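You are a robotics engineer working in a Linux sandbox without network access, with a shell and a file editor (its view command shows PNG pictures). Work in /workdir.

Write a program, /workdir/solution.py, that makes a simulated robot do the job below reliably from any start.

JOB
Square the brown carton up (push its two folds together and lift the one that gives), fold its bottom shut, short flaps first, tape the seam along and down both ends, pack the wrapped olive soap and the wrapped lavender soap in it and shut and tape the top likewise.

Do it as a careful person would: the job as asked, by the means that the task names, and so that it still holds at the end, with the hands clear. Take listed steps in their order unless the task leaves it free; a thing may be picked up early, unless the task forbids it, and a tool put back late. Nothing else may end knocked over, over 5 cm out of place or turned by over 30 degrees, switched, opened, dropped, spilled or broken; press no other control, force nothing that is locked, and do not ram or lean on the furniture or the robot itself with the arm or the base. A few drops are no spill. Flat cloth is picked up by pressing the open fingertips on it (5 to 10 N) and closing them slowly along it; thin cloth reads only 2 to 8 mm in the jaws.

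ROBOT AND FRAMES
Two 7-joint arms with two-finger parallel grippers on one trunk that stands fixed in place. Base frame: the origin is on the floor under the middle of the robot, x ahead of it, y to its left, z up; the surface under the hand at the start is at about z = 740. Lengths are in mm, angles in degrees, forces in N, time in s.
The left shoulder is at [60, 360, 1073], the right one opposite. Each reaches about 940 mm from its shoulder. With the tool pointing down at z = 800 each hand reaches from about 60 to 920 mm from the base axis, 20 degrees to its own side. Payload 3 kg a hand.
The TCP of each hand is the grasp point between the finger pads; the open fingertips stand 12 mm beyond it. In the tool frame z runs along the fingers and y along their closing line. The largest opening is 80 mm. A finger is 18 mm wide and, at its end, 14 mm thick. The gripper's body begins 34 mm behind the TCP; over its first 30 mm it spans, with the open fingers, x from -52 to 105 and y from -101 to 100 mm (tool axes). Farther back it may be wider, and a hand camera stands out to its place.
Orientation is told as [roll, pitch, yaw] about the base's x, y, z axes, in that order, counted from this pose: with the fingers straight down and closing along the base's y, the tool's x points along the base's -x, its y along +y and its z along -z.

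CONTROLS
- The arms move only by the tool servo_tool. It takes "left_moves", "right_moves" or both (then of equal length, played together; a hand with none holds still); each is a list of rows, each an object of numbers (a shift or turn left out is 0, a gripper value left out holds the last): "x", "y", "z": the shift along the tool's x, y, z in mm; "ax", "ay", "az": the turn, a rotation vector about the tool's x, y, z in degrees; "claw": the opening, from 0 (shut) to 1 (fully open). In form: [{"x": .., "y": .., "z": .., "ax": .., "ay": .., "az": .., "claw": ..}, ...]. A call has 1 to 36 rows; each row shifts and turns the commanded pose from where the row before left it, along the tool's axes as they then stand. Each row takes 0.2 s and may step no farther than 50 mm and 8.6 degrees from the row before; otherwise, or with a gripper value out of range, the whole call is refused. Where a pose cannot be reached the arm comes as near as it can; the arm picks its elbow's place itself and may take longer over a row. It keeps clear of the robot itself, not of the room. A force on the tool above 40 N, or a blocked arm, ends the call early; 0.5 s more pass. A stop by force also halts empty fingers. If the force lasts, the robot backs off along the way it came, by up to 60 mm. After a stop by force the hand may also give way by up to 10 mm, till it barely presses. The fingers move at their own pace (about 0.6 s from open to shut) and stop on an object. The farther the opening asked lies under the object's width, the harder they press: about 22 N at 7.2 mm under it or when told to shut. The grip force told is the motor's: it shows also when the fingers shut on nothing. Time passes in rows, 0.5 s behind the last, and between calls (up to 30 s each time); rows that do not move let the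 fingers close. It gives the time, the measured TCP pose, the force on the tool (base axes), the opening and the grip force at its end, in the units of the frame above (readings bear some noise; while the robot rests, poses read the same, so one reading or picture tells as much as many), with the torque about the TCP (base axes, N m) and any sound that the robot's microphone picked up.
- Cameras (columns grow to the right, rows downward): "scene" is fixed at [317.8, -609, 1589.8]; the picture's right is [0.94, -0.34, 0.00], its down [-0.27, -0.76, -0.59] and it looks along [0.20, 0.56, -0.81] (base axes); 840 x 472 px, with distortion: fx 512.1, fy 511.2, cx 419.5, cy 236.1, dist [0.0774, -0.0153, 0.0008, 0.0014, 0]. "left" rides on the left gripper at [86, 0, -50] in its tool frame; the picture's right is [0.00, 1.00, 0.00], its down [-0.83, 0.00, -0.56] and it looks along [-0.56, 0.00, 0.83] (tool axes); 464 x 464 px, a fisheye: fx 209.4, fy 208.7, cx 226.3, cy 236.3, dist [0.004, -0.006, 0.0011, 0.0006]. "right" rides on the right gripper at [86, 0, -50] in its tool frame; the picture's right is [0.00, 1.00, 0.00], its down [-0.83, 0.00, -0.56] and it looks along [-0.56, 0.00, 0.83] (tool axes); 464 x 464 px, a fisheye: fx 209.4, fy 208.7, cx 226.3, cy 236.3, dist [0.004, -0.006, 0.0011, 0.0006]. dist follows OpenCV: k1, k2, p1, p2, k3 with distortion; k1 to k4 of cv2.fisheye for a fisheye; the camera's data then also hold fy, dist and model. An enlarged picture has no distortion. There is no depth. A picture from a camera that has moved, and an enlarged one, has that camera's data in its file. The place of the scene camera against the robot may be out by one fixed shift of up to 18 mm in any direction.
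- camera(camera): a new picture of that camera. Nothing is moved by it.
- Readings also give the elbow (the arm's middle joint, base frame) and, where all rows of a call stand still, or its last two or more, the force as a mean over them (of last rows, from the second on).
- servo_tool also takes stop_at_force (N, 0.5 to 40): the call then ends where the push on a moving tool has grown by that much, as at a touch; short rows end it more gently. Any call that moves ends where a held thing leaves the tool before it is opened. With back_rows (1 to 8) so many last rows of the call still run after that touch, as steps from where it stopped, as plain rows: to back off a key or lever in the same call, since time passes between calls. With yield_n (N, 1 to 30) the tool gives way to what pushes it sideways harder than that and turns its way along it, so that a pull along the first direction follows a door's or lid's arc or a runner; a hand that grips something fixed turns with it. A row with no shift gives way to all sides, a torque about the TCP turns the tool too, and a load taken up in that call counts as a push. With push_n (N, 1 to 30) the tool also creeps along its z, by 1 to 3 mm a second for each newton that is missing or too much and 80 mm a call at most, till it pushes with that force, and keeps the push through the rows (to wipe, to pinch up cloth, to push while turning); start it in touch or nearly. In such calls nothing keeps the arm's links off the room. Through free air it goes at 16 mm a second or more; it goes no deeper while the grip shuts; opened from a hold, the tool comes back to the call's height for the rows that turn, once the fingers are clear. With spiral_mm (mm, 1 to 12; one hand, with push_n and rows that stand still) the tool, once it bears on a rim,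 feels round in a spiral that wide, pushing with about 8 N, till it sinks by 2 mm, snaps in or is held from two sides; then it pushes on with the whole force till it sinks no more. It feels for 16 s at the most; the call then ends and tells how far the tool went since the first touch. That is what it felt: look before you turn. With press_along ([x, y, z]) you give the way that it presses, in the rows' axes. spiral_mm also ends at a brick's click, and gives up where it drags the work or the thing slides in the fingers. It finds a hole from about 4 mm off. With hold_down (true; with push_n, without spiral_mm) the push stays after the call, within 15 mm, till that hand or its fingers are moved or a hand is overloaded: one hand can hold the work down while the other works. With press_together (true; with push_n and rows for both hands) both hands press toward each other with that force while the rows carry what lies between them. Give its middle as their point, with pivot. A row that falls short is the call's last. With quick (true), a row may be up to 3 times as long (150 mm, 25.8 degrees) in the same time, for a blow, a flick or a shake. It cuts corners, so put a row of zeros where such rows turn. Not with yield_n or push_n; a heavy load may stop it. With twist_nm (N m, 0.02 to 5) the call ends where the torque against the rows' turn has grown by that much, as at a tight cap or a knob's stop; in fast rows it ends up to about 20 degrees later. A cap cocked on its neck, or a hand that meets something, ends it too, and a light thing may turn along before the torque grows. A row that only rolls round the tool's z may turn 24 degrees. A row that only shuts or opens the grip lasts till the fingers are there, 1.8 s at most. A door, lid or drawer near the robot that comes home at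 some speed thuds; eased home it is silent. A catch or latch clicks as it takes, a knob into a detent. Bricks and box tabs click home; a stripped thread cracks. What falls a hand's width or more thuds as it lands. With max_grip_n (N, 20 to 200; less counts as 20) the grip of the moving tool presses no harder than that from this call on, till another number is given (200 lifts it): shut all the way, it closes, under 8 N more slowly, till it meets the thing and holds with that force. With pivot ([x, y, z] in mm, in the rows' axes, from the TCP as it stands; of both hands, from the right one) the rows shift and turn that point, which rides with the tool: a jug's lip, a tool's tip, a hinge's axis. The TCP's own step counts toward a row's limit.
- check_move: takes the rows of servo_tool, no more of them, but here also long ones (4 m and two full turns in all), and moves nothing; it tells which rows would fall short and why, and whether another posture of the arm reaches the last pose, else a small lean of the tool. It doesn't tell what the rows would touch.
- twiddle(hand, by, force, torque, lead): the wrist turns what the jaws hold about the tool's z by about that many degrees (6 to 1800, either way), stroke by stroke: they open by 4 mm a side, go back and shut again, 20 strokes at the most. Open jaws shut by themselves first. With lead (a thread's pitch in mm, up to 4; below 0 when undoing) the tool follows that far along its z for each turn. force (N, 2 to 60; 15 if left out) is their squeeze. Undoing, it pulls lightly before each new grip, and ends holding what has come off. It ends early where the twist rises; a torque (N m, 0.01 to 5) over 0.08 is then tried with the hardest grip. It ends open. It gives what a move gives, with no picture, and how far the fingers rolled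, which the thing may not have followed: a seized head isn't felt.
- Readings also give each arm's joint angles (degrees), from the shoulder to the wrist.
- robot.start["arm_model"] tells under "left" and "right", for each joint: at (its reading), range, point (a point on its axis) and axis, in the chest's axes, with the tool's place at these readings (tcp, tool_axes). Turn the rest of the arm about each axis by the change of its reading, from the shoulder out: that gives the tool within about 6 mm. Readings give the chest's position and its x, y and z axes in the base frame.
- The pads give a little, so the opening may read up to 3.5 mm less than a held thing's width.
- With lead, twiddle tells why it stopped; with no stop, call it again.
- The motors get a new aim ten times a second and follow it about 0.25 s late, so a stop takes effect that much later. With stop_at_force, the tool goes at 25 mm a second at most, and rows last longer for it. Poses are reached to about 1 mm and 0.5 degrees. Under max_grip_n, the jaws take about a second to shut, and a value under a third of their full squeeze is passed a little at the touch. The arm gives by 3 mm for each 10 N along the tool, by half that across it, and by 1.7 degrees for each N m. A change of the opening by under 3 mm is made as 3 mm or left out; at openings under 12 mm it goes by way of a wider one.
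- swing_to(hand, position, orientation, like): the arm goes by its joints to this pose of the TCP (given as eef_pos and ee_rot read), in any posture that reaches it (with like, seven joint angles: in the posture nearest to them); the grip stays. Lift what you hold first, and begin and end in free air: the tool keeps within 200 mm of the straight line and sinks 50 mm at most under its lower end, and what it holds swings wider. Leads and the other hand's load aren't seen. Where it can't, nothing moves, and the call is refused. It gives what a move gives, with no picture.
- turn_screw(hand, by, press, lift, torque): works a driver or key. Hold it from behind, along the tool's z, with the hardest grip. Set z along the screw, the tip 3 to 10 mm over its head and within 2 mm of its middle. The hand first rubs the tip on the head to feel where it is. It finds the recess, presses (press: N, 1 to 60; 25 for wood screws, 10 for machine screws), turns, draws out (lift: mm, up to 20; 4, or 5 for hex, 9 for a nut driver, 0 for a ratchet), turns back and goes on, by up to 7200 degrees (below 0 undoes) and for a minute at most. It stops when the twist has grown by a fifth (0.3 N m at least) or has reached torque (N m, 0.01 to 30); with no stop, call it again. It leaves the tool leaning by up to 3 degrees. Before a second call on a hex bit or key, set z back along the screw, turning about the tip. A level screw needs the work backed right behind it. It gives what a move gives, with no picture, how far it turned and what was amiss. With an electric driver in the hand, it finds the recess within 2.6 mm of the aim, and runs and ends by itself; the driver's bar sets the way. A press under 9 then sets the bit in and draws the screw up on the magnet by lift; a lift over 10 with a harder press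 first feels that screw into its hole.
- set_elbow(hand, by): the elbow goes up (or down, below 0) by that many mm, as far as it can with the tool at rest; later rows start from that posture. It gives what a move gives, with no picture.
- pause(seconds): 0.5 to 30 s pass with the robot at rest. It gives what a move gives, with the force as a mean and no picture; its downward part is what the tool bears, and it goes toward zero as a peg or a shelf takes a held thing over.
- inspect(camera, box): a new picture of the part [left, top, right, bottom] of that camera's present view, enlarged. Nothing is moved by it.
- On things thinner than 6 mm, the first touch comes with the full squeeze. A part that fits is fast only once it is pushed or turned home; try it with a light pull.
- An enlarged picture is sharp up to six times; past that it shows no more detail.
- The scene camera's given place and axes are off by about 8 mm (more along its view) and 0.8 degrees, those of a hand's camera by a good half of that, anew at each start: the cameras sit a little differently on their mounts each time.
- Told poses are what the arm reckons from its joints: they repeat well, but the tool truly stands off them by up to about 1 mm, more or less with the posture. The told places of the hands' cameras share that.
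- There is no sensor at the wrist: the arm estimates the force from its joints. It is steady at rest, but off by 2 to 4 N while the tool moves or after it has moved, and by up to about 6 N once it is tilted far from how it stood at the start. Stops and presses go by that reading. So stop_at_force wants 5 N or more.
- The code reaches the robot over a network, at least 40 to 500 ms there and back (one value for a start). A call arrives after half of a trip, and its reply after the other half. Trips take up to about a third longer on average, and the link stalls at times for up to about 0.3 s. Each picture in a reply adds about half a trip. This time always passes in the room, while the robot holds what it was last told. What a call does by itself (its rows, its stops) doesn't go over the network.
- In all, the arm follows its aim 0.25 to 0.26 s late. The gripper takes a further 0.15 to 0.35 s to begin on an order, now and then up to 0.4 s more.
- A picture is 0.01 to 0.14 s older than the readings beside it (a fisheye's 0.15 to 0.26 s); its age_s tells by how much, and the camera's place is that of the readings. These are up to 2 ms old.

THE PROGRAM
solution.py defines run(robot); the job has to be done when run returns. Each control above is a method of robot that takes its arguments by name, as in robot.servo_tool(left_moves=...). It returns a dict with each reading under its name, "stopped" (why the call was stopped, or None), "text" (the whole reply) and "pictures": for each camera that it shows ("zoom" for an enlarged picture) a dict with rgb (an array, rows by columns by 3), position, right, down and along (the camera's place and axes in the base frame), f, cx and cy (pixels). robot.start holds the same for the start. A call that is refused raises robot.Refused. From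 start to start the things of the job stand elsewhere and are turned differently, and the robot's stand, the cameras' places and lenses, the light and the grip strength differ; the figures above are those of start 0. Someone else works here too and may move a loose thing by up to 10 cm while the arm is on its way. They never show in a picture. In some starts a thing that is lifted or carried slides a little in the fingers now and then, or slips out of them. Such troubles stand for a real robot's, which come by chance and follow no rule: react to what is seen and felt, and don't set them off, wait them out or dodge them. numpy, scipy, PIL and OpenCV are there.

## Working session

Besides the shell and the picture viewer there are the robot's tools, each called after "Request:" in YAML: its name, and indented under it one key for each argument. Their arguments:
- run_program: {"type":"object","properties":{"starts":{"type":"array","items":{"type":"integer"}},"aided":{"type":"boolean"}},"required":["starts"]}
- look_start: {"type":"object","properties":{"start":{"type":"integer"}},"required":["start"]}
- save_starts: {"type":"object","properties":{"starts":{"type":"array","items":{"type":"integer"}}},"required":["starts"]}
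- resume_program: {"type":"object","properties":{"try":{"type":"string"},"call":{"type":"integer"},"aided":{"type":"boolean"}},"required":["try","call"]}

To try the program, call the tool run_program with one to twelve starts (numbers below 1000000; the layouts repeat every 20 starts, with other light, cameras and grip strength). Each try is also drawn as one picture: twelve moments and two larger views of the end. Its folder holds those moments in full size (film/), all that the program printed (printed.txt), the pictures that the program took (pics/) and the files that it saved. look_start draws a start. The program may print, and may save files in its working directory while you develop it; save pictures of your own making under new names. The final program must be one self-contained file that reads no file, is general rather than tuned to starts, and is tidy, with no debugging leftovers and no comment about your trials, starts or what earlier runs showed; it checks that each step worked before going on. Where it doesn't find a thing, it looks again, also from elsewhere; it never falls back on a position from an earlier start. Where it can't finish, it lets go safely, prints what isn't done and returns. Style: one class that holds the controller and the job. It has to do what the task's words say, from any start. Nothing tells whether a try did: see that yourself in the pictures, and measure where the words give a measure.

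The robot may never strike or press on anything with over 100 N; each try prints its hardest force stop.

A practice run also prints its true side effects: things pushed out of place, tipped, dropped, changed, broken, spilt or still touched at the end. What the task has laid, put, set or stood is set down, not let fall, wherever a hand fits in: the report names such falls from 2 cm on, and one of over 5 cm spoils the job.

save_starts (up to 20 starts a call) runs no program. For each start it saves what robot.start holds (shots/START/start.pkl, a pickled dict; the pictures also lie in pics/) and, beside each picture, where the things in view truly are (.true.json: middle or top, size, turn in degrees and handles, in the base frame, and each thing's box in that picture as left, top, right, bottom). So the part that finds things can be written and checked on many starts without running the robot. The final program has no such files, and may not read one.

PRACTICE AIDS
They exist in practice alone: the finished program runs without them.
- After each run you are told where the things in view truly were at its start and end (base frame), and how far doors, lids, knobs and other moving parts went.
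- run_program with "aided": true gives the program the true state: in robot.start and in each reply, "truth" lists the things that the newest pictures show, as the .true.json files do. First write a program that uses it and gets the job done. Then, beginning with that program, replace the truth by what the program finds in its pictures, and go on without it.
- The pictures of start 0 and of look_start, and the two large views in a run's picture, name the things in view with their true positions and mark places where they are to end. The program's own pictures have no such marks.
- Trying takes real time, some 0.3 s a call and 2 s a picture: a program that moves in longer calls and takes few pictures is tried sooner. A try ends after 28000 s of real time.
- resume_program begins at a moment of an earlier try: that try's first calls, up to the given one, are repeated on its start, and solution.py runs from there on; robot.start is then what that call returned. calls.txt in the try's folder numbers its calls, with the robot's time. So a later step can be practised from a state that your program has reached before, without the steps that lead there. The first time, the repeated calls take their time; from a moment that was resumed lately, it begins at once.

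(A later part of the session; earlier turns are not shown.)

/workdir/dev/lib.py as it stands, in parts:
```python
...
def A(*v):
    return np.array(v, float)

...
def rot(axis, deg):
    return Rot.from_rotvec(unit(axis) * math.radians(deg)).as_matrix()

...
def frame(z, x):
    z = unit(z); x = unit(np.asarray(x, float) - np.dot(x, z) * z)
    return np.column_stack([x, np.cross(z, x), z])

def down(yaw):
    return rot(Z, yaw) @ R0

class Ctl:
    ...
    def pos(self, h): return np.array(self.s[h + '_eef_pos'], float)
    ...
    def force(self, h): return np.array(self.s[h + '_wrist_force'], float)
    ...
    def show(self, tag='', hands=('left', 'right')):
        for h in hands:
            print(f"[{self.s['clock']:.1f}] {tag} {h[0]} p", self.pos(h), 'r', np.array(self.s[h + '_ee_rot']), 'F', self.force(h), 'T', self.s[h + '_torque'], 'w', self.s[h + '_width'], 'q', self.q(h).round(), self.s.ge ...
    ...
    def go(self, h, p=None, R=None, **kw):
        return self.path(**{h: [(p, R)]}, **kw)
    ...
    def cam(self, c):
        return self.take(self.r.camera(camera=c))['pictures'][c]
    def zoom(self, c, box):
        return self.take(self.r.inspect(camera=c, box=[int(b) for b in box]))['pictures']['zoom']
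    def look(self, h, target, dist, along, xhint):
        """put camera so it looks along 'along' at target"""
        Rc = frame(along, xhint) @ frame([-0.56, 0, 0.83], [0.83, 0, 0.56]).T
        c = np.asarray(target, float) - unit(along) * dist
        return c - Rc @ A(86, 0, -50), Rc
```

Request:
run_program:
  starts: [3]
  aided: true

```text
start 3: the program ran to its end; ended at 22 s after 15 calls; force stops 0; side effects: none; picture: runs/002_start3/film.png
truly, at the start (base frame, mm): brown carton middle [635.0, -75.0, 742.0], turned -90.0 degrees; wrapped olive soap middle [596.0, 251.0, 760.0], turned 125.0 degrees; brown carton inside top [590.0, -75.0, 818.0], turned -90.0 degrees; wrapped lavender soap middle [749.0, 149.0, 760.0], turned -112.0 degrees; brown carton back bottom flap middle [546.0, -225.0, 751.0], turned to 0.0 degrees (shut 90.0, open 0.0); brown carton back wall middle [635.0, -225.0, 751.0], turned to 178.0 degrees (shut 90.0, open 0.0); brown carton right bottom flap middle [550.0, -260.0, 744.0], turned to -0.0 degrees (shut 90.0, open 0.0); brown carton right wall middle [635.0, -260.0, 744.0], turned to 2.0 degrees (shut 90.0, open 0.0); brown carton front bottom flap middle [546.0, -75.0, 742.0], turned to 0.0 degrees (shut 90.0, open 0.0); brown carton back top flap middle [724.0, -225.0, 751.0], turned to 0.0 degrees (shut 90.0, open 0.0); brown carton left bottom flap middle [550.0, -40.0, 748.0], turned to 0.0 degrees (shut 90.0, open 0.0); brown carton left wall middle [635.0, -40.0, 748.0], turned to 2.0 degrees (shut 90.0, open 0.0); brown carton right top flap middle [720.0, -260.0, 744.0], turned to -0.0 degrees (shut 90.0, open 0.0); brown carton front top flap middle [724.0, -75.0, 742.0], turned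 to 0.0 degrees (shut 90.0, open 0.0); brown carton left top flap middle [720.0, -40.0, 748.0], turned to 0.0 degrees (shut 90.0, open 0.0); red tape gun middle [689.0, -486.0, 769.0], turned 10.0 degrees
truly, at the end (base frame, mm): brown carton middle [635.0, -75.0, 742.0], turned -90.0 degrees; wrapped olive soap middle [596.0, 251.0, 760.0], turned 125.0 degrees; brown carton inside top [590.0, -75.0, 818.0], turned -90.0 degrees; wrapped lavender soap middle [749.0, 149.0, 760.0], turned -112.0 degrees; red tape gun middle [689.0, -486.0, 769.0], turned 10.0 degrees; brown carton right wall middle [635.0, -260.0, 744.0], turned to 2.0 degrees (shut 90.0, open 0.0); brown carton right top flap middle [720.0, -260.0, 744.0], turned to -0.0 degrees (shut 90.0, open 0.0); brown carton right bottom flap middle [550.0, -260.0, 744.0], turned to -0.0 degrees (shut 90.0, open 0.0); brown carton left bottom flap middle [550.0, -40.0, 748.0], turned to 0.0 degrees (shut 90.0, open 0.0); brown carton back wall middle [635.0, -225.0, 751.0], turned to 178.0 degrees (shut 90.0, open 0.0); brown carton back top flap middle [724.0, -225.0, 751.0], turned to 0.0 degrees (shut 90.0, open 0.0); brown carton left wall middle [635.0, -40.0, 748.0], turned to 2.0 degrees (shut 90.0, open 0.0); brown carton back bottom flap middle [546.0, -225.0, 751.0], turned to 0.0 degrees (shut 90.0, open 0.0); brown carton front bottom flap middle [546.0, -75.0, 742.0], turned to 0.0 degrees (shut 90.0, open 0.0)
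truly, parts that move: brown carton back bottom flap turns from 90 (shut) to 0 (open) degrees: 0 at the start, 0 to 0 on the way, 0 at the end; brown carton back wall turns from 90 (shut) to 0 (open) degrees: 178 at the start, 178 to 178 on the way, 178 at the end; brown carton right bottom flap turns from 90 (shut) to 0 (open) degrees: -0 at the start, -0 to -0 on the way, -0 at the end; brown carton right wall turns from 90 (shut) to 0 (open) degrees: 2 at the start, 2 to 2 on the way, 2 at the end; brown carton front bottom flap turns from 90 (shut) to 0 (open) degrees: 0 at the start, 0 to 0 on the way, 0 at the end; brown carton back top flap turns from 90 (shut) to 0 (open) degrees: 0 at the start, 0 to 0 on the way, 0 at the end; brown carton left bottom flap turns from 90 (shut) to 0 (open) degrees: 0 at the start, 0 to 0 on the way, 0 at the end; brown carton left wall turns from 90 (shut) to 0 (open) degrees: 2 at the start, 2 to 2 on the way, 2 at the end
<class 'list'> [{'name': 'brown carton', 'centre': [635.0, -75.0, 742.0], 'size': [220.0, 101.0, 4.0], 'yaw': -90.0, 'tilt': 0, 'foot_top_z': [740.0, 743.0]}, {'name': 'wrapped olive soap', 'centre': [596.0, 251.0, 760.0], 'size': [120.0, 52.0, 40.0], 'yaw': 125.0, 'tilt': 0, 'foot_top_z': [740.0, 780.0]}, {'name'
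['Refused', 'start']
clock: 3.0
left_eef_pos: [496.2, 259.8, 1021.6]
left_ee_rot: [-0.1, 0.0, 0.2]
left_wrist_force: [-0.6, 0.7, 0.0]
left_torque: [-0.01, -0.05, 0.03]
left_width: 80.0
left_grip_force: 0.1
left_joint angles: [5.9, -13.6, 6.9, 141.4, 2.1, 52.1, 11.5]
left_elbow: [63.9, 349.9, 1399.0]
right_eef_pos: [599.7, -480.9, 960.4]
right_ee_rot: [0.1, 0.1, 0.1]
right_wrist_force: [0.3, 0.8, 0.2]
right_torque: [-0.14, -0.01, 0.01]
right_width: 80.0
right_grip_force: 0.1
right_joint angles: [-2.2, 9.1, -10.6, 124.6, 2.5, 46.6, -14.5]
right_elbow: [189.0, -380.1, 1372.0]
right joints allow a turn about the tool's z of: [130.0, -200.0]
chest position: [-0.2, 0.2, 1073.1]
chest axes: [[1.0, 0.0, 0.0002], [0.0, 1.0, -0.0002], [-0.0002, 0.0002, 1.0]]
dict_keys(['stopped', 'text', 'clock', 'left_eef_pos', 'left_ee_rot', 'left_wrist_force', 'left_torque', 'left_width', 'left_grip_force', 'left_joint angles', 'left_elbow', 'right_eef_pos', 'right_ee_rot', 'right_wrist_force', 'right_torque', 'right_width', 'right_grip_force', 'right_joint angles', 'right_elbow', "right joints allow a turn about the tool's z of", 'chest position', 'chest axes', 'truth', 'pictures']) dict_keys([])
[5.7] look r p [ 726.4 -486.   939.3] r [ 0.1 32.3 -0.4] F [ 1.2  0.1 -0.5] T [0.01, 0.32, -0.03] w 80.0 q [ -6.  65.  -9.  34.   2. 114. -11.] 
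[9.3] look r p [ 570.5 -486.9  950. ] r [ -0.3 -10.9   0.2] F [0.7 0.8 0.7] T [-0.07, 0.07, -0.04] w 80.0 q [ -4.   3. -10. 139.   6.  28. -19.] 
[13.7] look r p [ 689.3 -369.9  925.9] r [  0.  -14.8 -90.2] F [ 1.   0.3 -0.6] T [-0.17, 0.05, -0.02] w 80.0 q [ 21.  25. -20. 108.  -9.  48.  98.] 
[20.6] look r p [ 675.3 -600.6  926.9] r [  0.2 -15.1  82.8] F [-2.4 -0.9 -1.7] T [0.32, -0.21, -0.05] w 80.0 q [ -42.   32.   21.   96.    4.   58. -109.] 
{'name': 'red tape gun', 'centre': [689.0, -486.0, 769.0], 'size': [307.0, 125.0, 58.0], 'yaw': 10.0, 'tilt': 0, 'foot_top_z': [740.0, 798.0], 'handles': [[600.0, -519.0, 769.0]]}
```

```bash
cd /workdir && ls runs/002_start3 runs/002_start3/pics && cat runs/002_start3/calls.txt | cut -c1-200 && cat > dev/m.py <<'EOF'
import sys,cv2,numpy as np
# usage: m.py out cols height files...
out,cols,h=sys.argv[1],int(sys.argv[2]),int(sys.argv[3])
ims=[]
for f in sys.argv[4:]:
    im=cv2.imread(f); s=h/im.shape[0]
    im=cv2.resize(im,None,fx=s,fy=s,interpolation=cv2.INTER_AREA if s<1 else cv2.INTER_CUBIC)[:h]
    cv2.putText(im,f.split('/')[-1][:-4],(5,18),0,0.6,(0,255,255),2)
    ims.append(im)
w=max(i.shape[1] for i in ims)
ims=[np.pad(i,((0,h-i.shape[0]),(0,w-i.shape[1]),(0,0))) for i in ims]
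while len(ims)%cols: ims.append(np.zeros_like(ims[0]))
cv2.imwrite(out,np.vstack([np.hstack(ims[j:j+cols]) for j in range(0,len(ims),cols)]),[cv2.IMWRITE_JPEG_QUALITY,88])
EOF
python3 -c "
import cv2,glob
for f in sorted(glob.glob('runs/002_start3/pics/*.png')): print(f,cv2.imread(f).shape)"
```

```text
runs/002_start3:
calls.txt
film
film.png
pics
printed.txt
solution.py

runs/002_start3/pics:
000_left.json
000_left.png
000_right.json
000_right.png
000_scene.json
000_scene.png
001_zoom.json
001_zoom.png
003_right.json
003_right.png
006_right.json
006_right.png
007_zoom.json
007_zoom.png
009_right.json
009_right.png
010_zoom.json
010_zoom.png
013_right.json
013_right.png
014_zoom.json
014_zoom.png
017_right.json
017_right.png
018_zoom.json
018_zoom.png
1 0.2 s inspect
2 3.0 s servo_tool
3 3.4 s camera
4 5.7 s servo_tool
5 6.0 s camera
6 6.6 s inspect
7 9.3 s servo_tool
8 9.6 s camera
9 10.1 s inspect
10 13.7 s servo_tool
11 14.1 s camera
12 14.6 s inspect
13 20.6 s servo_tool
14 21.0 s camera
15 21.5 s inspect
runs/002_start3/pics/000_left.png (464, 464, 3)
runs/002_start3/pics/000_right.png (464, 464, 3)
runs/002_start3/pics/000_scene.png (472, 840, 3)
runs/002_start3/pics/001_zoom.png (475, 840, 3)
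runs/002_start3/pics/003_right.png (464, 464, 3)
runs/002_start3/pics/006_right.png (464, 464, 3)
runs/002_start3/pics/007_zoom.png (464, 464, 3)
runs/002_start3/pics/009_right.png (464, 464, 3)
runs/002_start3/pics/010_zoom.png (464, 464, 3)
runs/002_start3/pics/013_right.png (464, 464, 3)
runs/002_start3/pics/014_zoom.png (464, 464, 3)
runs/002_start3/pics/017_right.png (464, 464, 3)
runs/002_start3/pics/018_zoom.png (464, 464, 3)
```

View /workdir/runs/002_start3/pics/001_zoom.png

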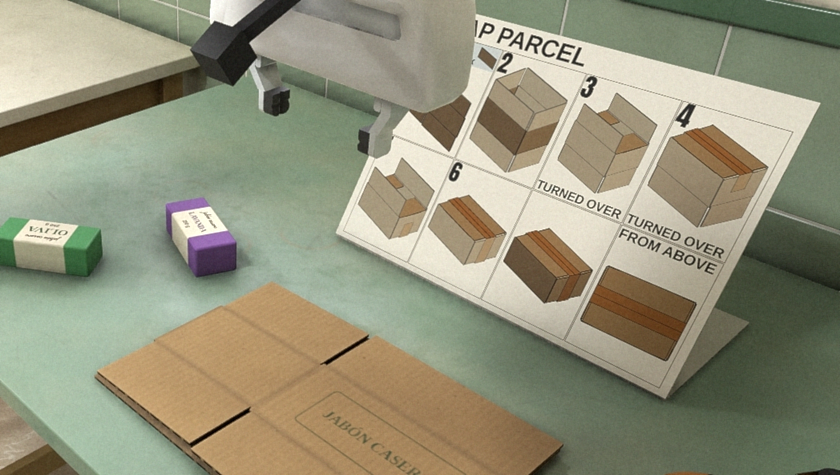

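```bash
cd /workdir && P=runs/002_start3/pics && cat $P/007_zoom.json && python3 dev/m.py tmp/a.jpg 3 600 $P/003_right.png $P/006_right.png $P/007_zoom.png $P/010_zoom.png $P/014_zoom.png $P/018_zoom.png
```

```text
{"position": [680.3, -485.3, 1027.9], "right": [0.0076, 1.0, -0.0001], "down": [0.9994, -0.0076, 0.0335], "along": [0.0335, -0.0003, -0.9994], "f": 286.3, "cx": 232.6, "cy": 232.6, "age_s": 0.182}
```

View /workdir/tmp/a.jpg

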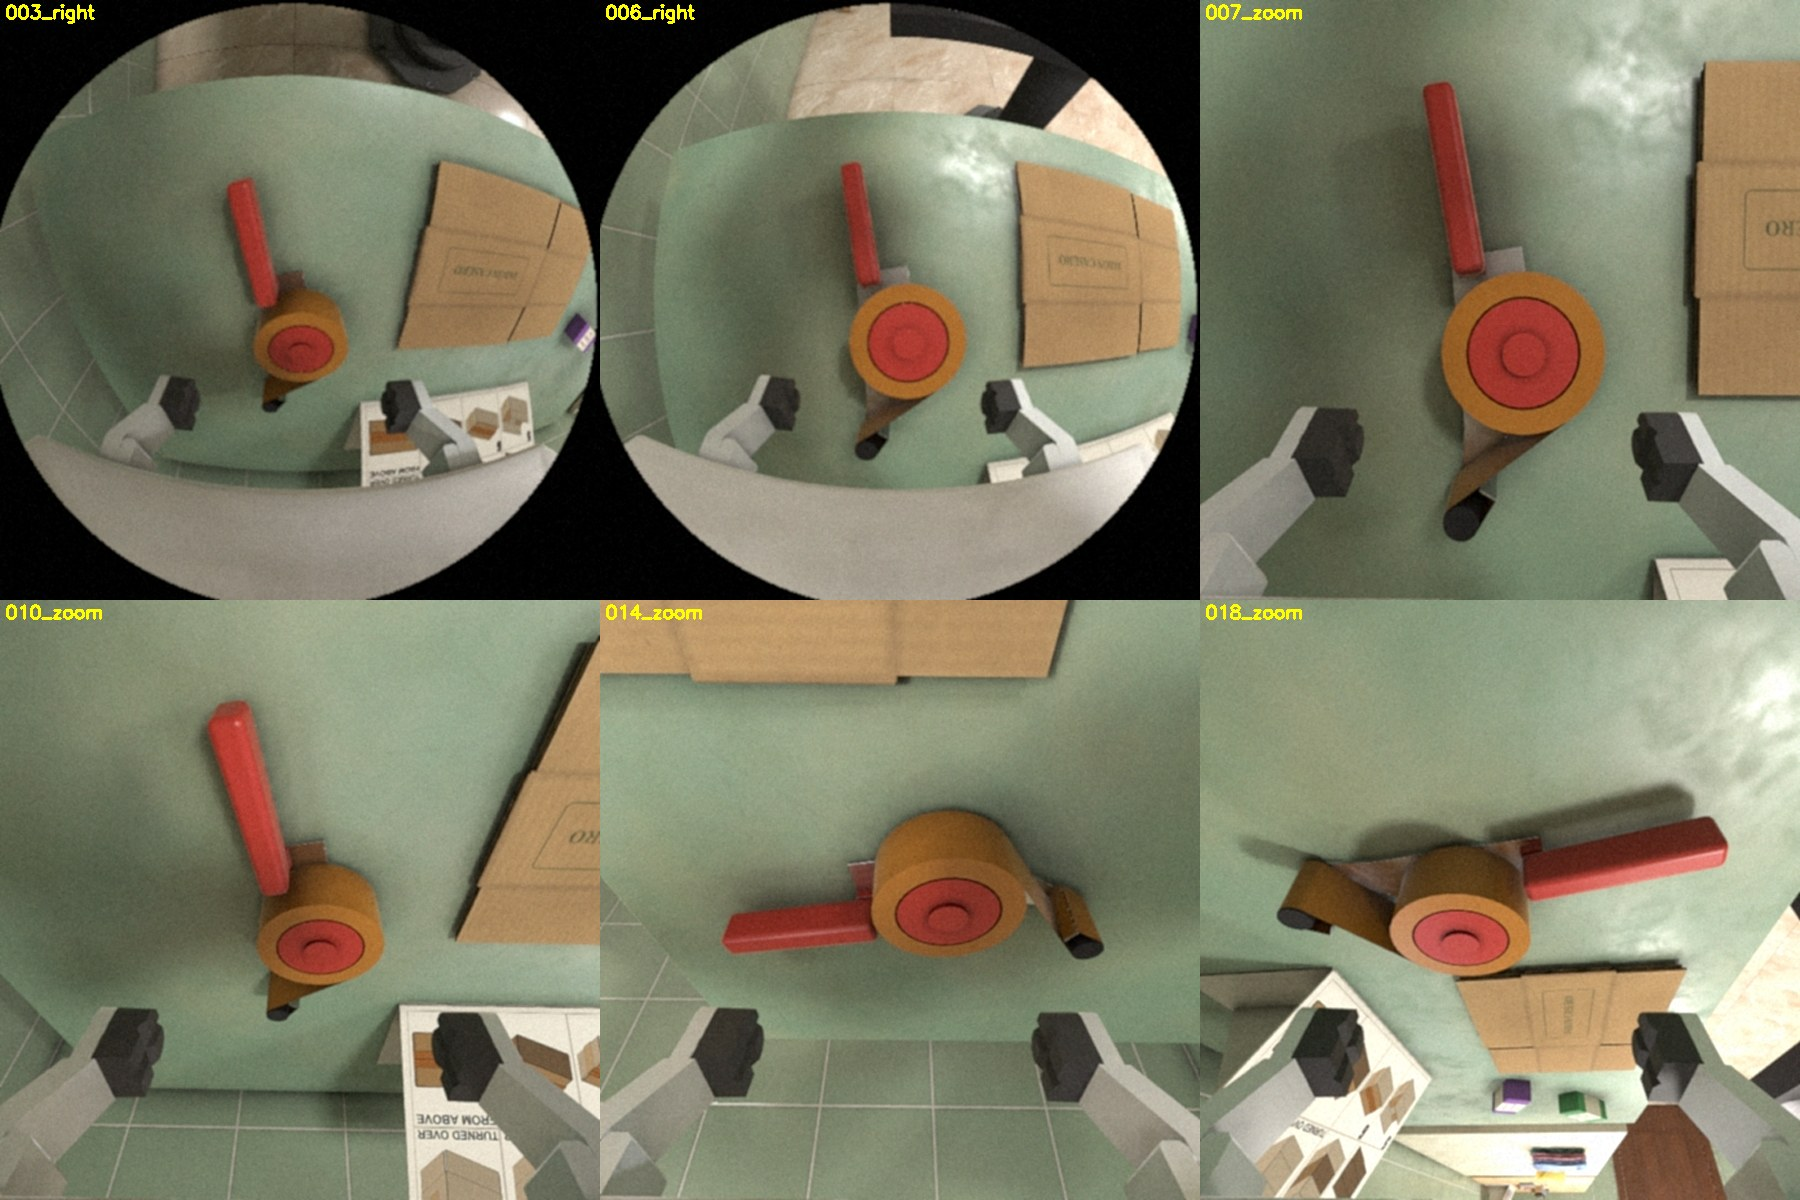

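```bash
cd /workdir && cat > dev/e1.py <<'EOF'
def proj(p, P):
    d = np.asarray(P, float) - p['position']
    v = np.array([d @ p['right'], d @ p['down'], d @ p['along']])
    if p.get('model') == 'fisheye':
        u, _ = cv2.fisheye.projectPoints(v.reshape(1, 1, 3), np.zeros(3), np.zeros(3), np.array([[p['f'], 0, p['cx']], [0, p['fy'], p['cy']], [0, 0, 1.0]]), np.array(p['dist'], float))
    else:
        u, _ = cv2.projectPoints(v.reshape(1, 1, 3), np.zeros(3), np.zeros(3), np.array([[p['f'], 0, p['cx']], [0, p.get('fy', p['f']), p['cy']], [0, 0, 1.0]]), np.array(p.get('dist', [0, 0, 0, 0, 0]), float))
    return u.ravel()

def run(robot):
    c = Ctl(robot)
    g = A(489+140, -486-5, 775)
    def shot(p, R, tgt, half):
        c.go('right', p, R); c.show('look', ['right'])
        pic = c.cam('right'); u = proj(pic, tgt)
        c.zoom('right', [u[0] - half, u[1] - half, u[0] + half, u[1] + half])
    # leaflet
    L = A(800, -21, 873)
    c.go('right', A(560, -60, 1050), rot(Y, -10) @ down(10))
    pic = c.cam('right'); u = proj(pic, L); print(u)
    p, R = c.look('right', L, 330, (0.8, 0.2, -0.55), (-1, 0, 0))
    shot(p, R, L, 130)
    c.zoom('right', [230, 230, 360, 360]); c.zoom('right', [100, 230, 230, 360]); c.zoom('right', [100, 110, 230, 240]); c.zoom('right', [230, 110, 360, 240])
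    c.go('right', A(500, -400, 1000), down(0))
    for along, xh, d in [((0, 0, -1), (-1, 0, 0), 200), ((0, -0.75, -0.65), (0, 1, 0), 190), ((-0.6, -0.45, -0.65), (1, 0.7, 0), 190), ((0.5, -0.6, -0.65), (-0.5, 0.6, 0), 200), ((0, 0, -1), (-1, 0, 0), 300), ((0.0, 0.75, -0.65), (0, -1, 0), 190)]:
        p, R = c.look('right', g, d, along, xh)
        shot(p, R, g, 55)
EOF
cat dev/lib.py dev/e1.py > solution.py
```

```text
(no output)
```

Request:
run_program:
  starts: [19]

```text
start 19: the program ran to its end; ended at 33 s after 28 calls; force stops 0; side effects: none; picture: runs/003_start19/film.png
truly, at the start (base frame, mm): brown carton middle [343.0, -6.0, 742.0], turned -92.0 degrees; wrapped olive soap middle [578.0, 201.0, 760.0], turned 100.0 degrees; brown carton inside top [298.0, -4.0, 818.0], turned -92.0 degrees; wrapped lavender soap middle [444.0, 174.0, 760.0], turned -167.0 degrees; brown carton back top flap middle [425.0, -159.0, 751.0], turned to 0.0 degrees (shut 90.0, open 0.0); brown carton front top flap middle [432.0, -9.0, 742.0], turned to 0.0 degrees (shut 90.0, open 0.0); brown carton left top flap middle [429.0, 26.0, 748.0], turned to 0.0 degrees (shut 90.0, open 0.0); brown carton back wall middle [337.0, -155.0, 751.0], turned to 178.0 degrees (shut 90.0, open 0.0); leaflet middle [829.0, -21.0, 873.0], turned -75.0 degrees; brown carton left wall middle [344.0, 30.0, 748.0], turned to 2.0 degrees (shut 90.0, open 0.0); brown carton back bottom flap middle [248.0, -152.0, 751.0], turned to 0.0 degrees (shut 90.0, open 0.0); red tape gun middle [489.0, -486.0, 769.0], turned 10.0 degrees; brown carton front bottom flap middle [254.0, -2.0, 742.0], turned to 0.0 degrees (shut 90.0, open 0.0); brown carton left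 bottom flap middle [260.0, 33.0, 748.0], turned to 0.0 degrees (shut 90.0, open 0.0)
truly, at the end (base frame, mm): brown carton middle [343.0, -6.0, 742.0], turned -92.0 degrees; wrapped olive soap middle [578.0, 201.0, 760.0], turned 100.0 degrees; brown carton inside top [298.0, -4.0, 818.0], turned -92.0 degrees; wrapped lavender soap middle [444.0, 174.0, 760.0], turned -167.0 degrees; red tape gun middle [489.0, -486.0, 769.0], turned 10.0 degrees; brown carton back top flap middle [425.0, -159.0, 751.0], turned to 0.0 degrees (shut 90.0, open 0.0)
truly, parts that move: brown carton back top flap turns from 90 (shut) to 0 (open) degrees: 0 at the start, 0 to 0 on the way, 0 at the end; brown carton front top flap turns from 90 (shut) to 0 (open) degrees: 0 at the start, 0 to 0 on the way, 0 at the end; brown carton left top flap turns from 90 (shut) to 0 (open) degrees: 0 at the start, 0 to 0 on the way, 0 at the end; brown carton back wall turns from 90 (shut) to 0 (open) degrees: 178 at the start, 178 to 178 on the way, 178 at the end; brown carton left wall turns from 90 (shut) to 0 (open) degrees: 2 at the start, 2 to 2 on the way, 2 at the end; brown carton back bottom flap turns from 90 (shut) to 0 (open) degrees: 0 at the start, 0 to 0 on the way, 0 at the end; brown carton front bottom flap turns from 90 (shut) to 0 (open) degrees: 0 at the start, 0 to 0 on the way, 0 at the end; brown carton left bottom flap turns from 90 (shut) to 0 (open) degrees: 0 at the start, 0 to 0 on the way, 0 at the end
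[227.3 287.3]
[3.6] look r p [ 631.9  -81.6 1039.1] r [ 21.4 -18.9  -6.9] F [-0.9  0.9  0.2] T [-0.02, 0.02, 0.0] w 79.9 q [ 18.   7.   8. 124.  19.  23.  13.] 
[11.5] look r p [ 672.1 -492.   885.9] r [-0.4 34.  -0.3] F [0.1 1.2 1.2] T [0.05, -0.28, -0.1] w 79.9 q [ -5.  49.  -8.  71.  -1.  94. -12.] 
[16.8] look r p [ 628.7 -443.5  872. ] r [ -0.2 -15.  -89.9] F [-0.1  2.4 -0.1] T [-0.17, -0.21, -0.05] w 79.9 q [ 25.  24. -31. 123.  -5.  35.  90.] 
[19.9] look r p [ 666.  -460.6  874.2] r [   2.3  -14.8 -145.7] F [-1.5  1.6  1. ] T [-0.03, -0.4, -0.17] w 79.9 q [ 42.  49. -57. 103.  32.  61. 119.] 
[24.1] look r p [ 592.2 -447.   879.4] r [  0.2 -16.5 -50.2] F [ 1.4  2.8 -0.4] T [-0.05, -0.08, -0.1] w 79.9 q [ 45.  22. -50. 138.  15.  17.  35.] 
[27.8] look r p [ 672.9 -491.1  984.7] r [-0.2 34.  -0.1] F [-1.3  1.5 -0.1] T [0.0, -0.21, 0.0] w 79.9 q [ 10.  48. -32.  65.  12. 106. -20.] 
[32.3] look r p [ 629.1 -537.   873.2] r [  0.4 -15.3  89.8] F [-1.9  1.3  2.5] T [-0.1, -0.05, -0.03] w 79.9 q [  -8.   27.  -13.  112.   26.   51. -128.]
```

```bash
cd /workdir && P=runs/003_start19/pics && ls $P/*zoom.png && Z=($P/*zoom.png) && python3 dev/m.py tmp/a.jpg 3 600 ${Z[@]:5:6} && python3 -c "
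import cv2,glob,numpy as np
z=sorted(glob.glob('$P/*zoom.png'))
i=[cv2.imread(f)[::-1,::-1] for f in z[:5]]
cv2.imwrite('tmp/b.jpg',np.vstack([np.hstack([i[1],i[2]]),np.hstack([i[4],i[3]])]))"
```

```text
runs/003_start19/pics/005_zoom.png
runs/003_start19/pics/006_zoom.png
runs/003_start19/pics/007_zoom.png
runs/003_start19/pics/008_zoom.png
runs/003_start19/pics/010_zoom.png
runs/003_start19/pics/015_zoom.png
runs/003_start19/pics/019_zoom.png
runs/003_start19/pics/022_zoom.png
runs/003_start19/pics/026_zoom.png
runs/003_start19/pics/029_zoom.png
runs/003_start19/pics/033_zoom.png
```

View /workdir/tmp/a.jpg

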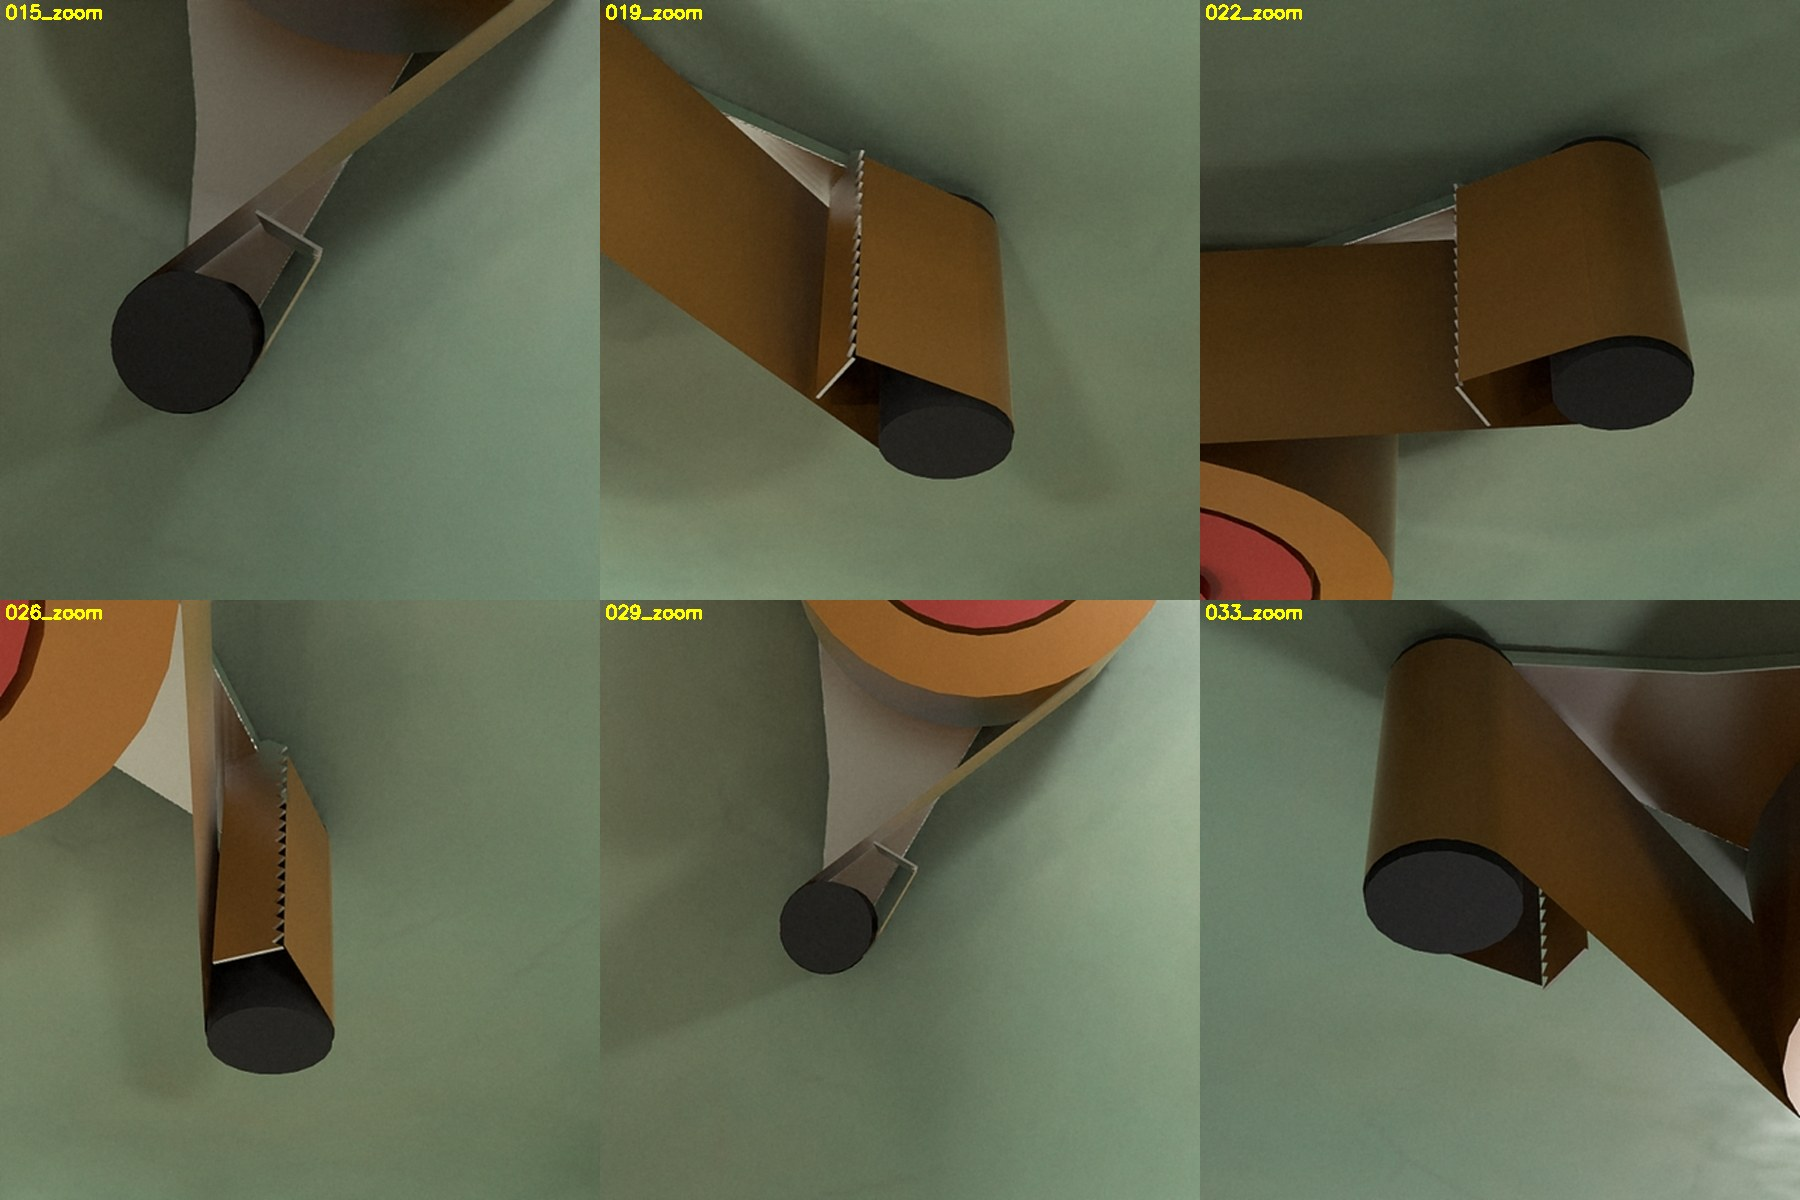

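View /workdir/tmp/b.jpg

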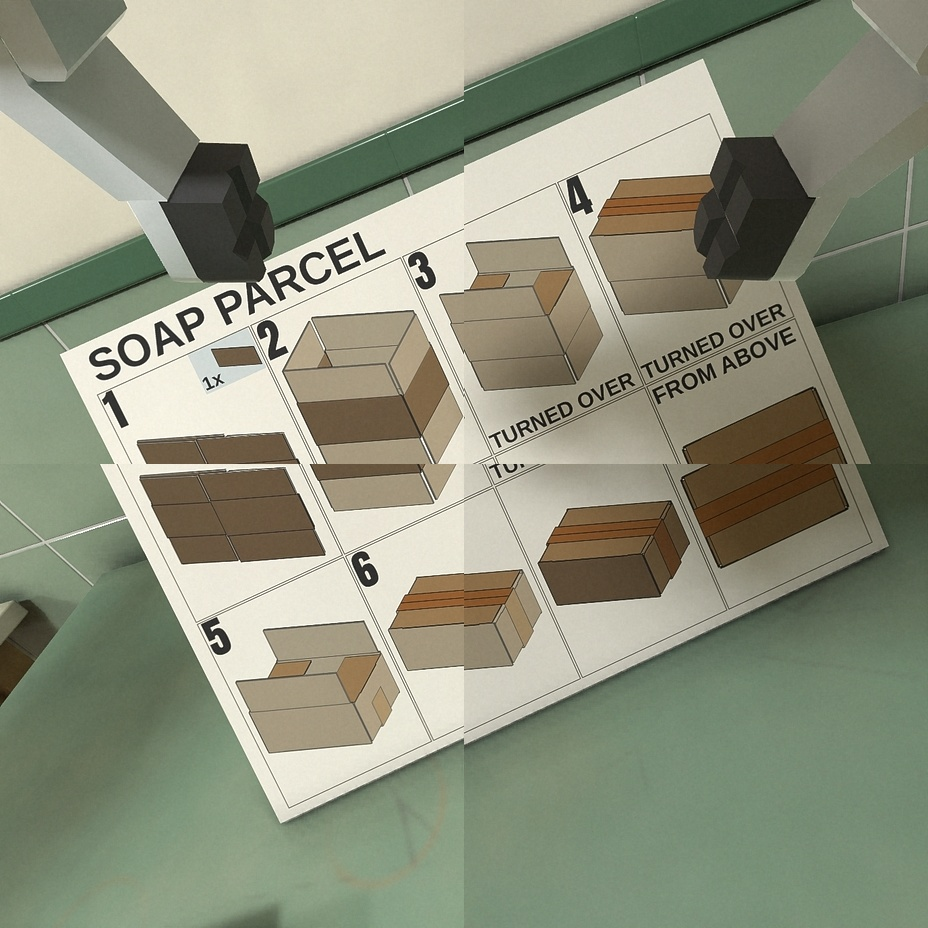

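```bash
cd /workdir && cat > dev/vt.py <<'EOF'
import json, cv2, numpy as np
np.set_printoptions(precision=1, suppress=True, linewidth=170)
def load(path):
    path = path[:-4] if path.endswith('.png') else path
    p = json.load(open(path + '.json'))
    p = {k: (np.array(v, float) if isinstance(v, list) else v) for k, v in p.items()}
    p['rgb'] = cv2.imread(path + '.png')[:, :, ::-1].copy()
    return p
def project(p, P):
    P = np.asarray(P, float); d = P - p['position']
    x, y, z = d @ p['right'], d @ p['down'], d @ p['along']
    k = p.get('dist')
    if p.get('model') == 'fisheye':
        r = np.hypot(x, y) + 1e-9; t = np.arctan2(r, z)
        s = t * (1 + k[0] * t**2 + k[1] * t**4 + k[2] * t**6 + k[3] * t**8) / r
        a, b = x * s, y * s
    else:
        z = np.where(z > 1, z, 1e-3); a, b = x / z, y / z
        if k is not None:
            r2 = np.minimum(a * a + b * b, 4); g = 1 + k[0] * r2 + k[1] * r2**2 + k[4] * r2**3
            a, b = a * g + 2 * k[2] * a * b + k[3] * (r2 + 2 * a * a), b * g + k[2] * (r2 + 2 * b * b) + 2 * k[3] * a * b
    return np.stack([p['f'] * a + p['cx'], p.get('fy', p['f']) * b + p['cy']], -1)
def ray(p, uv):
    uv = np.asarray(uv, float).reshape(-1, 1, 2)
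    K = np.array([[p['f'], 0, p['cx']], [0, p.get('fy', p['f']), p['cy']], [0, 0, 1]])
    if p.get('model') == 'fisheye': n = cv2.fisheye.undistortPoints(uv, K, p['dist'])
    else: n = cv2.undistortPoints(uv, K, p.get('dist', np.zeros(5)))
    n = n.reshape(-1, 2)
    d = n[:, :1] * p['right'] + n[:, 1:] * p['down'] + p['along']
    return d / np.linalg.norm(d, axis=1, keepdims=True)
def tri(obs):
    M = np.zeros((3, 3)); b = np.zeros(3)
    for p, uv in obs:
        d = ray(p, uv)[0]; Q = np.eye(3) - np.outer(d, d); M += Q; b += Q @ p['position']
    x = np.linalg.solve(M, b)
    return x, [float(np.round(np.linalg.norm(np.cross(x - p['position'], ray(p, uv)[0])), 1)) for p, uv in obs]
def ortho(p, o, u, v, ur, vr, s=2.0, grid=20):
    """image: columns along u, rows along -v"""
    a = np.arange(ur[0], ur[1], 1 / s); b = np.arange(vr[1], vr[0], -1 / s)
    P = np.asarray(o, float) + a[None, :, None] * np.asarray(u, float) + b[:, None, None] * np.asarray(v, float)
    m = project(p, P).astype(np.float32)
    im = cv2.remap(p['rgb'], m[..., 0], m[..., 1], cv2.INTER_CUBIC)[:, :, ::-1].copy()
    if grid:
        ov = im.copy()
        for g in range(int(np.ceil(ur[0] / grid) * grid), int(ur[1]), grid):
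            x = int((g - ur[0]) * s); cv2.line(ov, (x, 0), (x, im.shape[0]), (255, 255, 255), 1); cv2.putText(im, str(g), (x + 1, 10), 0, 0.35, (0, 255, 255), 1)
        for g in range(int(np.ceil(vr[0] / grid) * grid), int(vr[1]), grid):
            y = int((vr[1] - g) * s); cv2.line(ov, (0, y), (im.shape[1], y), (255, 255, 255), 1); cv2.putText(im, str(g), (1, y - 2), 0, 0.35, (0, 255, 255), 1)
        im = cv2.addWeighted(im, 0.75, ov, 0.25, 0)
    return im
EOF
cat > tmp/t.py <<'EOF'
import sys; sys.path.insert(0,'dev')
from vt import *
P='runs/003_start19/pics/'
z={k:load(P+f'{k:03d}_zoom') for k in (15,19,22,26,29,33)}
s=464/600
def px(k,x,y): return z[k],((x%600)*s,(y%600)*s)
o=np.array([489,-486,0.]); u=np.array([np.cos(np.radians(10)),np.sin(np.radians(10)),0]); v=np.array([-u[1],u[0],0])
def loc(r): return np.array([(r[0]-o)@u,(r[0]-o)@v,r[0][2]]),r[1]
print('roller top',loc(tri([px(15,187,341),px(19,946,440),px(22,1622,387),px(26,270,1040),px(29,826,928),px(33,1443,902)])))
print('blade tip top',loc(tri([px(15,320,249),px(19,855,357),px(22,1457,386),px(26,283,948),px(29,916,866),px(33,1543,987)])))
print('blade root top',loc(tri([px(15,258,213),px(19,818,397),px(22,1490,425),px(26,214,963),px(29,875,844),px(33,1587,947)])))
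print('blade tip bottom',loc(tri([px(19,862,151),px(22,1456,185),px(26,286,747)])))
p=load('runs/002_start3/pics/007_zoom')
ims=[ortho(p,[689,-486,zz],u,v,(-180,180),(-80,80),4) for zz in (795,785)]
cv2.imwrite('tmp/a.jpg',np.vstack(ims))
EOF
python3 tmp/t.py
```

```text
roller top (array([141. , -49.6, 791.4]), [1.2, 0.4, 0.5, 0.4, 1.1, 1.9])
blade tip top (array([129.6, -24.2, 790.6]), [1.5, 0.5, 0.7, 0.5, 1.5, 2.0])
blade root top (array([121.5, -33.7, 790.8]), [1.1, 0.3, 0.3, 0.3, 1.0, 1.5])
blade tip bottom (array([129.9, -24. , 741. ]), [0.1, 0.2, 0.2])
```

View /workdir/tmp/a.jpg

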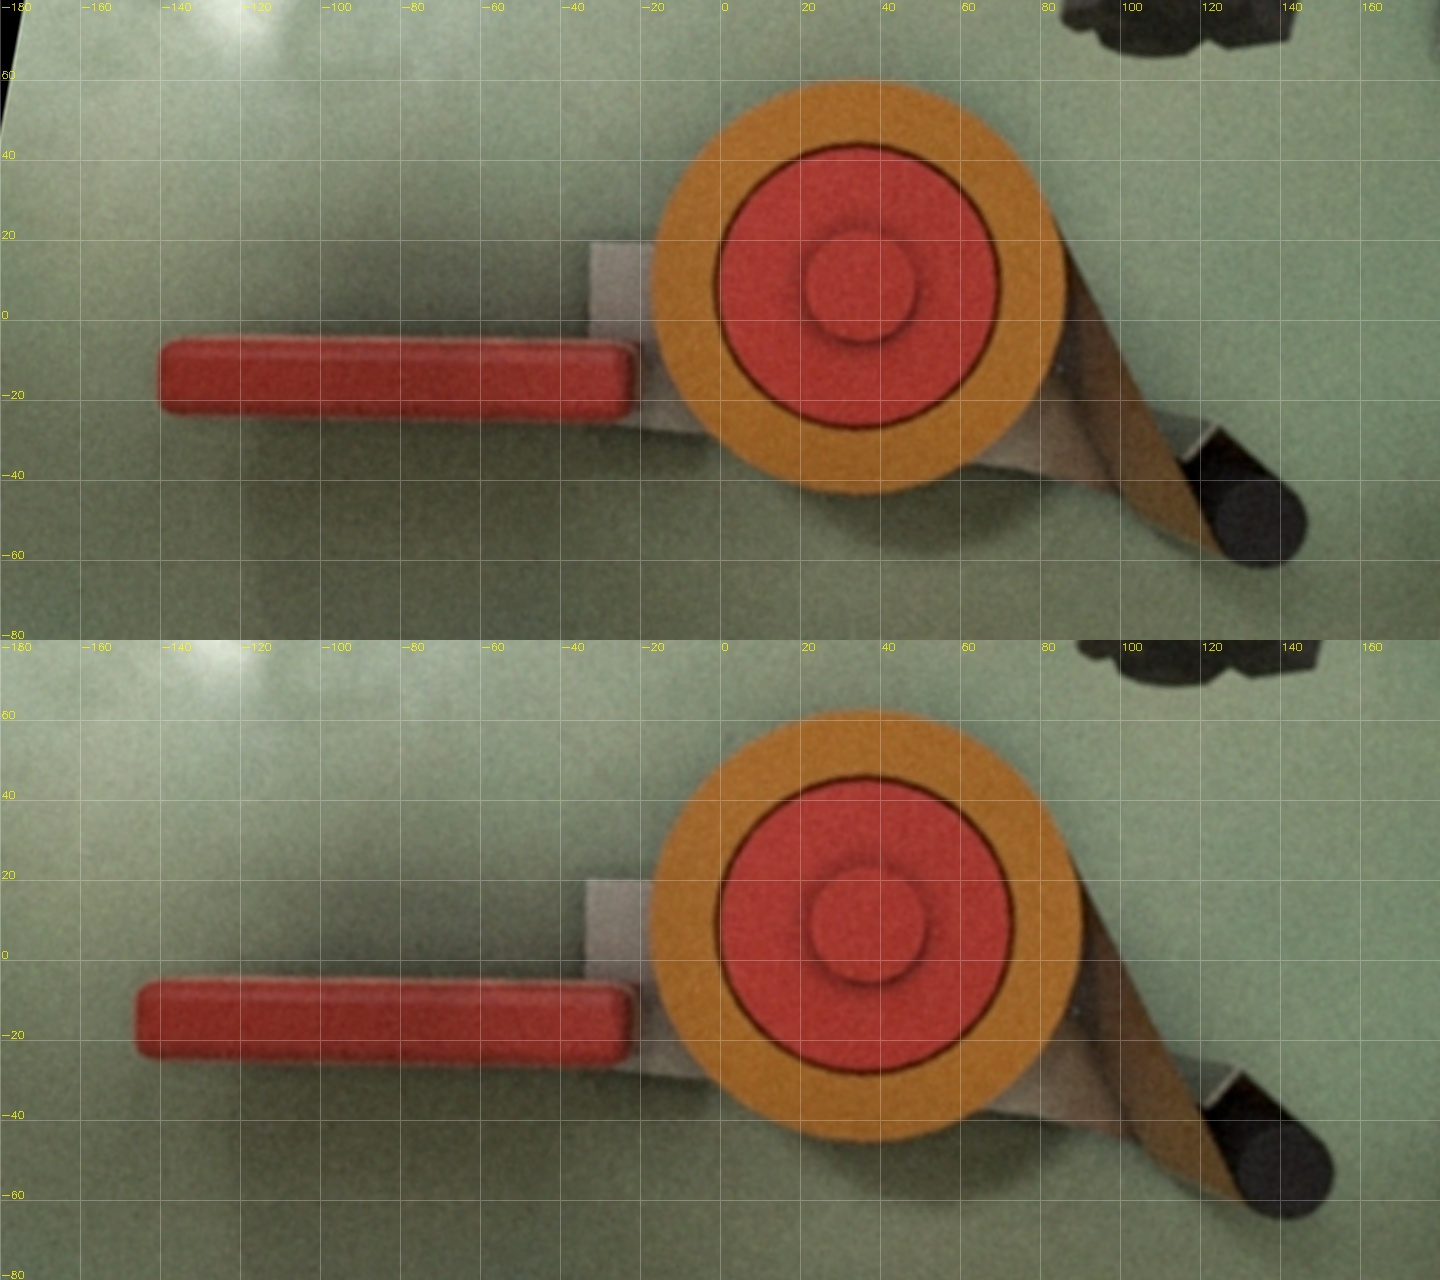

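```bash
cd /workdir && cat >> dev/lib.py <<'EOF'
    def st(self, tag='', cam='scene'):
        self.truth = {}
        self.cam(cam); T = self.truth
        g = lambda n: T.get('brown carton ' + n, {}).get('now', float('nan'))
        c = T.get('brown carton', {})
        s = f"[{self.s['clock']:.0f}] {tag}: C {c.get('centre')} yaw {c.get('yaw')} tilt {c.get('tilt')} in {T.get('brown carton inside', {}).get('top')} walls R{g('right wall'):.0f} B{g('back wall'):.0f} L{g('left wall'):.0f}"
        for e in ('bottom', 'top'):
            s += f" | {e} " + ' '.join(f"{w[0]}{g(w + ' ' + e + ' flap'):.0f}" for w in ('left', 'right', 'front', 'back'))
        print(s, '| F', self.force('left'), self.force('right'))
        return T

def tip(p, R, off=(0, 0, 12)):
    return np.asarray(p, float) - R @ A(*off), R
EOF
cat > dev/e1.py <<'EOF'
def run(robot):
    c = Ctl(robot)
    C = A(635, -75, 740); e = A(0, -1, 0); n = A(1, 0, 0)
    RL = frame(-Z + e * math.tan(math.radians(15)), -e)
    RR = frame(-Z, e)
    c.path(left=[tip(C - e * 135 + Z * 120, RL)], right=[tip(C + e * 290 + Z * 120, RR)]); c.show()
    c.path(left=[tip(C - e * 135 + Z * 20, RL)], right=[tip(C + e * 290 + Z * 20, RR)], step=20); c.show()
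    c.go('left', c.pos('left') - Z * 30, stop_at_force=5, step=3); c.show('touch', ['left'])
    c.go('left', c.pos('left') + Z * 1.5 + e * 14, step=4)
    c.go('right', c.pos('right') - Z * 30, stop_at_force=5, step=3); c.show('touch', ['right'])
    c.go('right', c.pos('right') + Z * 1.5)
    c.st('before')
    c.go('right', c.pos('right') - e * 35, stop_at_force=6, step=1.5); c.show('push')
    c.st('pushed')
    p0 = c.pos('right'); H = C + e * 110 + Z * 3
    for th in (3, 8, 15, 25, 35, 50, 65, 80):
        t = math.radians(th)
        c.go('right', p0 + Z * 150 * math.sin(t) - e * (150 * (1 - math.cos(t)) + 1 + th * 0.05), step=4, stop_at_force=20); c.show(f'th {th}')
        c.st(f'th {th}')
    c.go('right', c.pos('right') + e * 120 + Z * 20, step=10)
    c.st('released')
    robot.pause(seconds=10)
    c.st('10 s')
EOF
cat dev/lib.py dev/e1.py > solution.py
```

```text
(no output)
```

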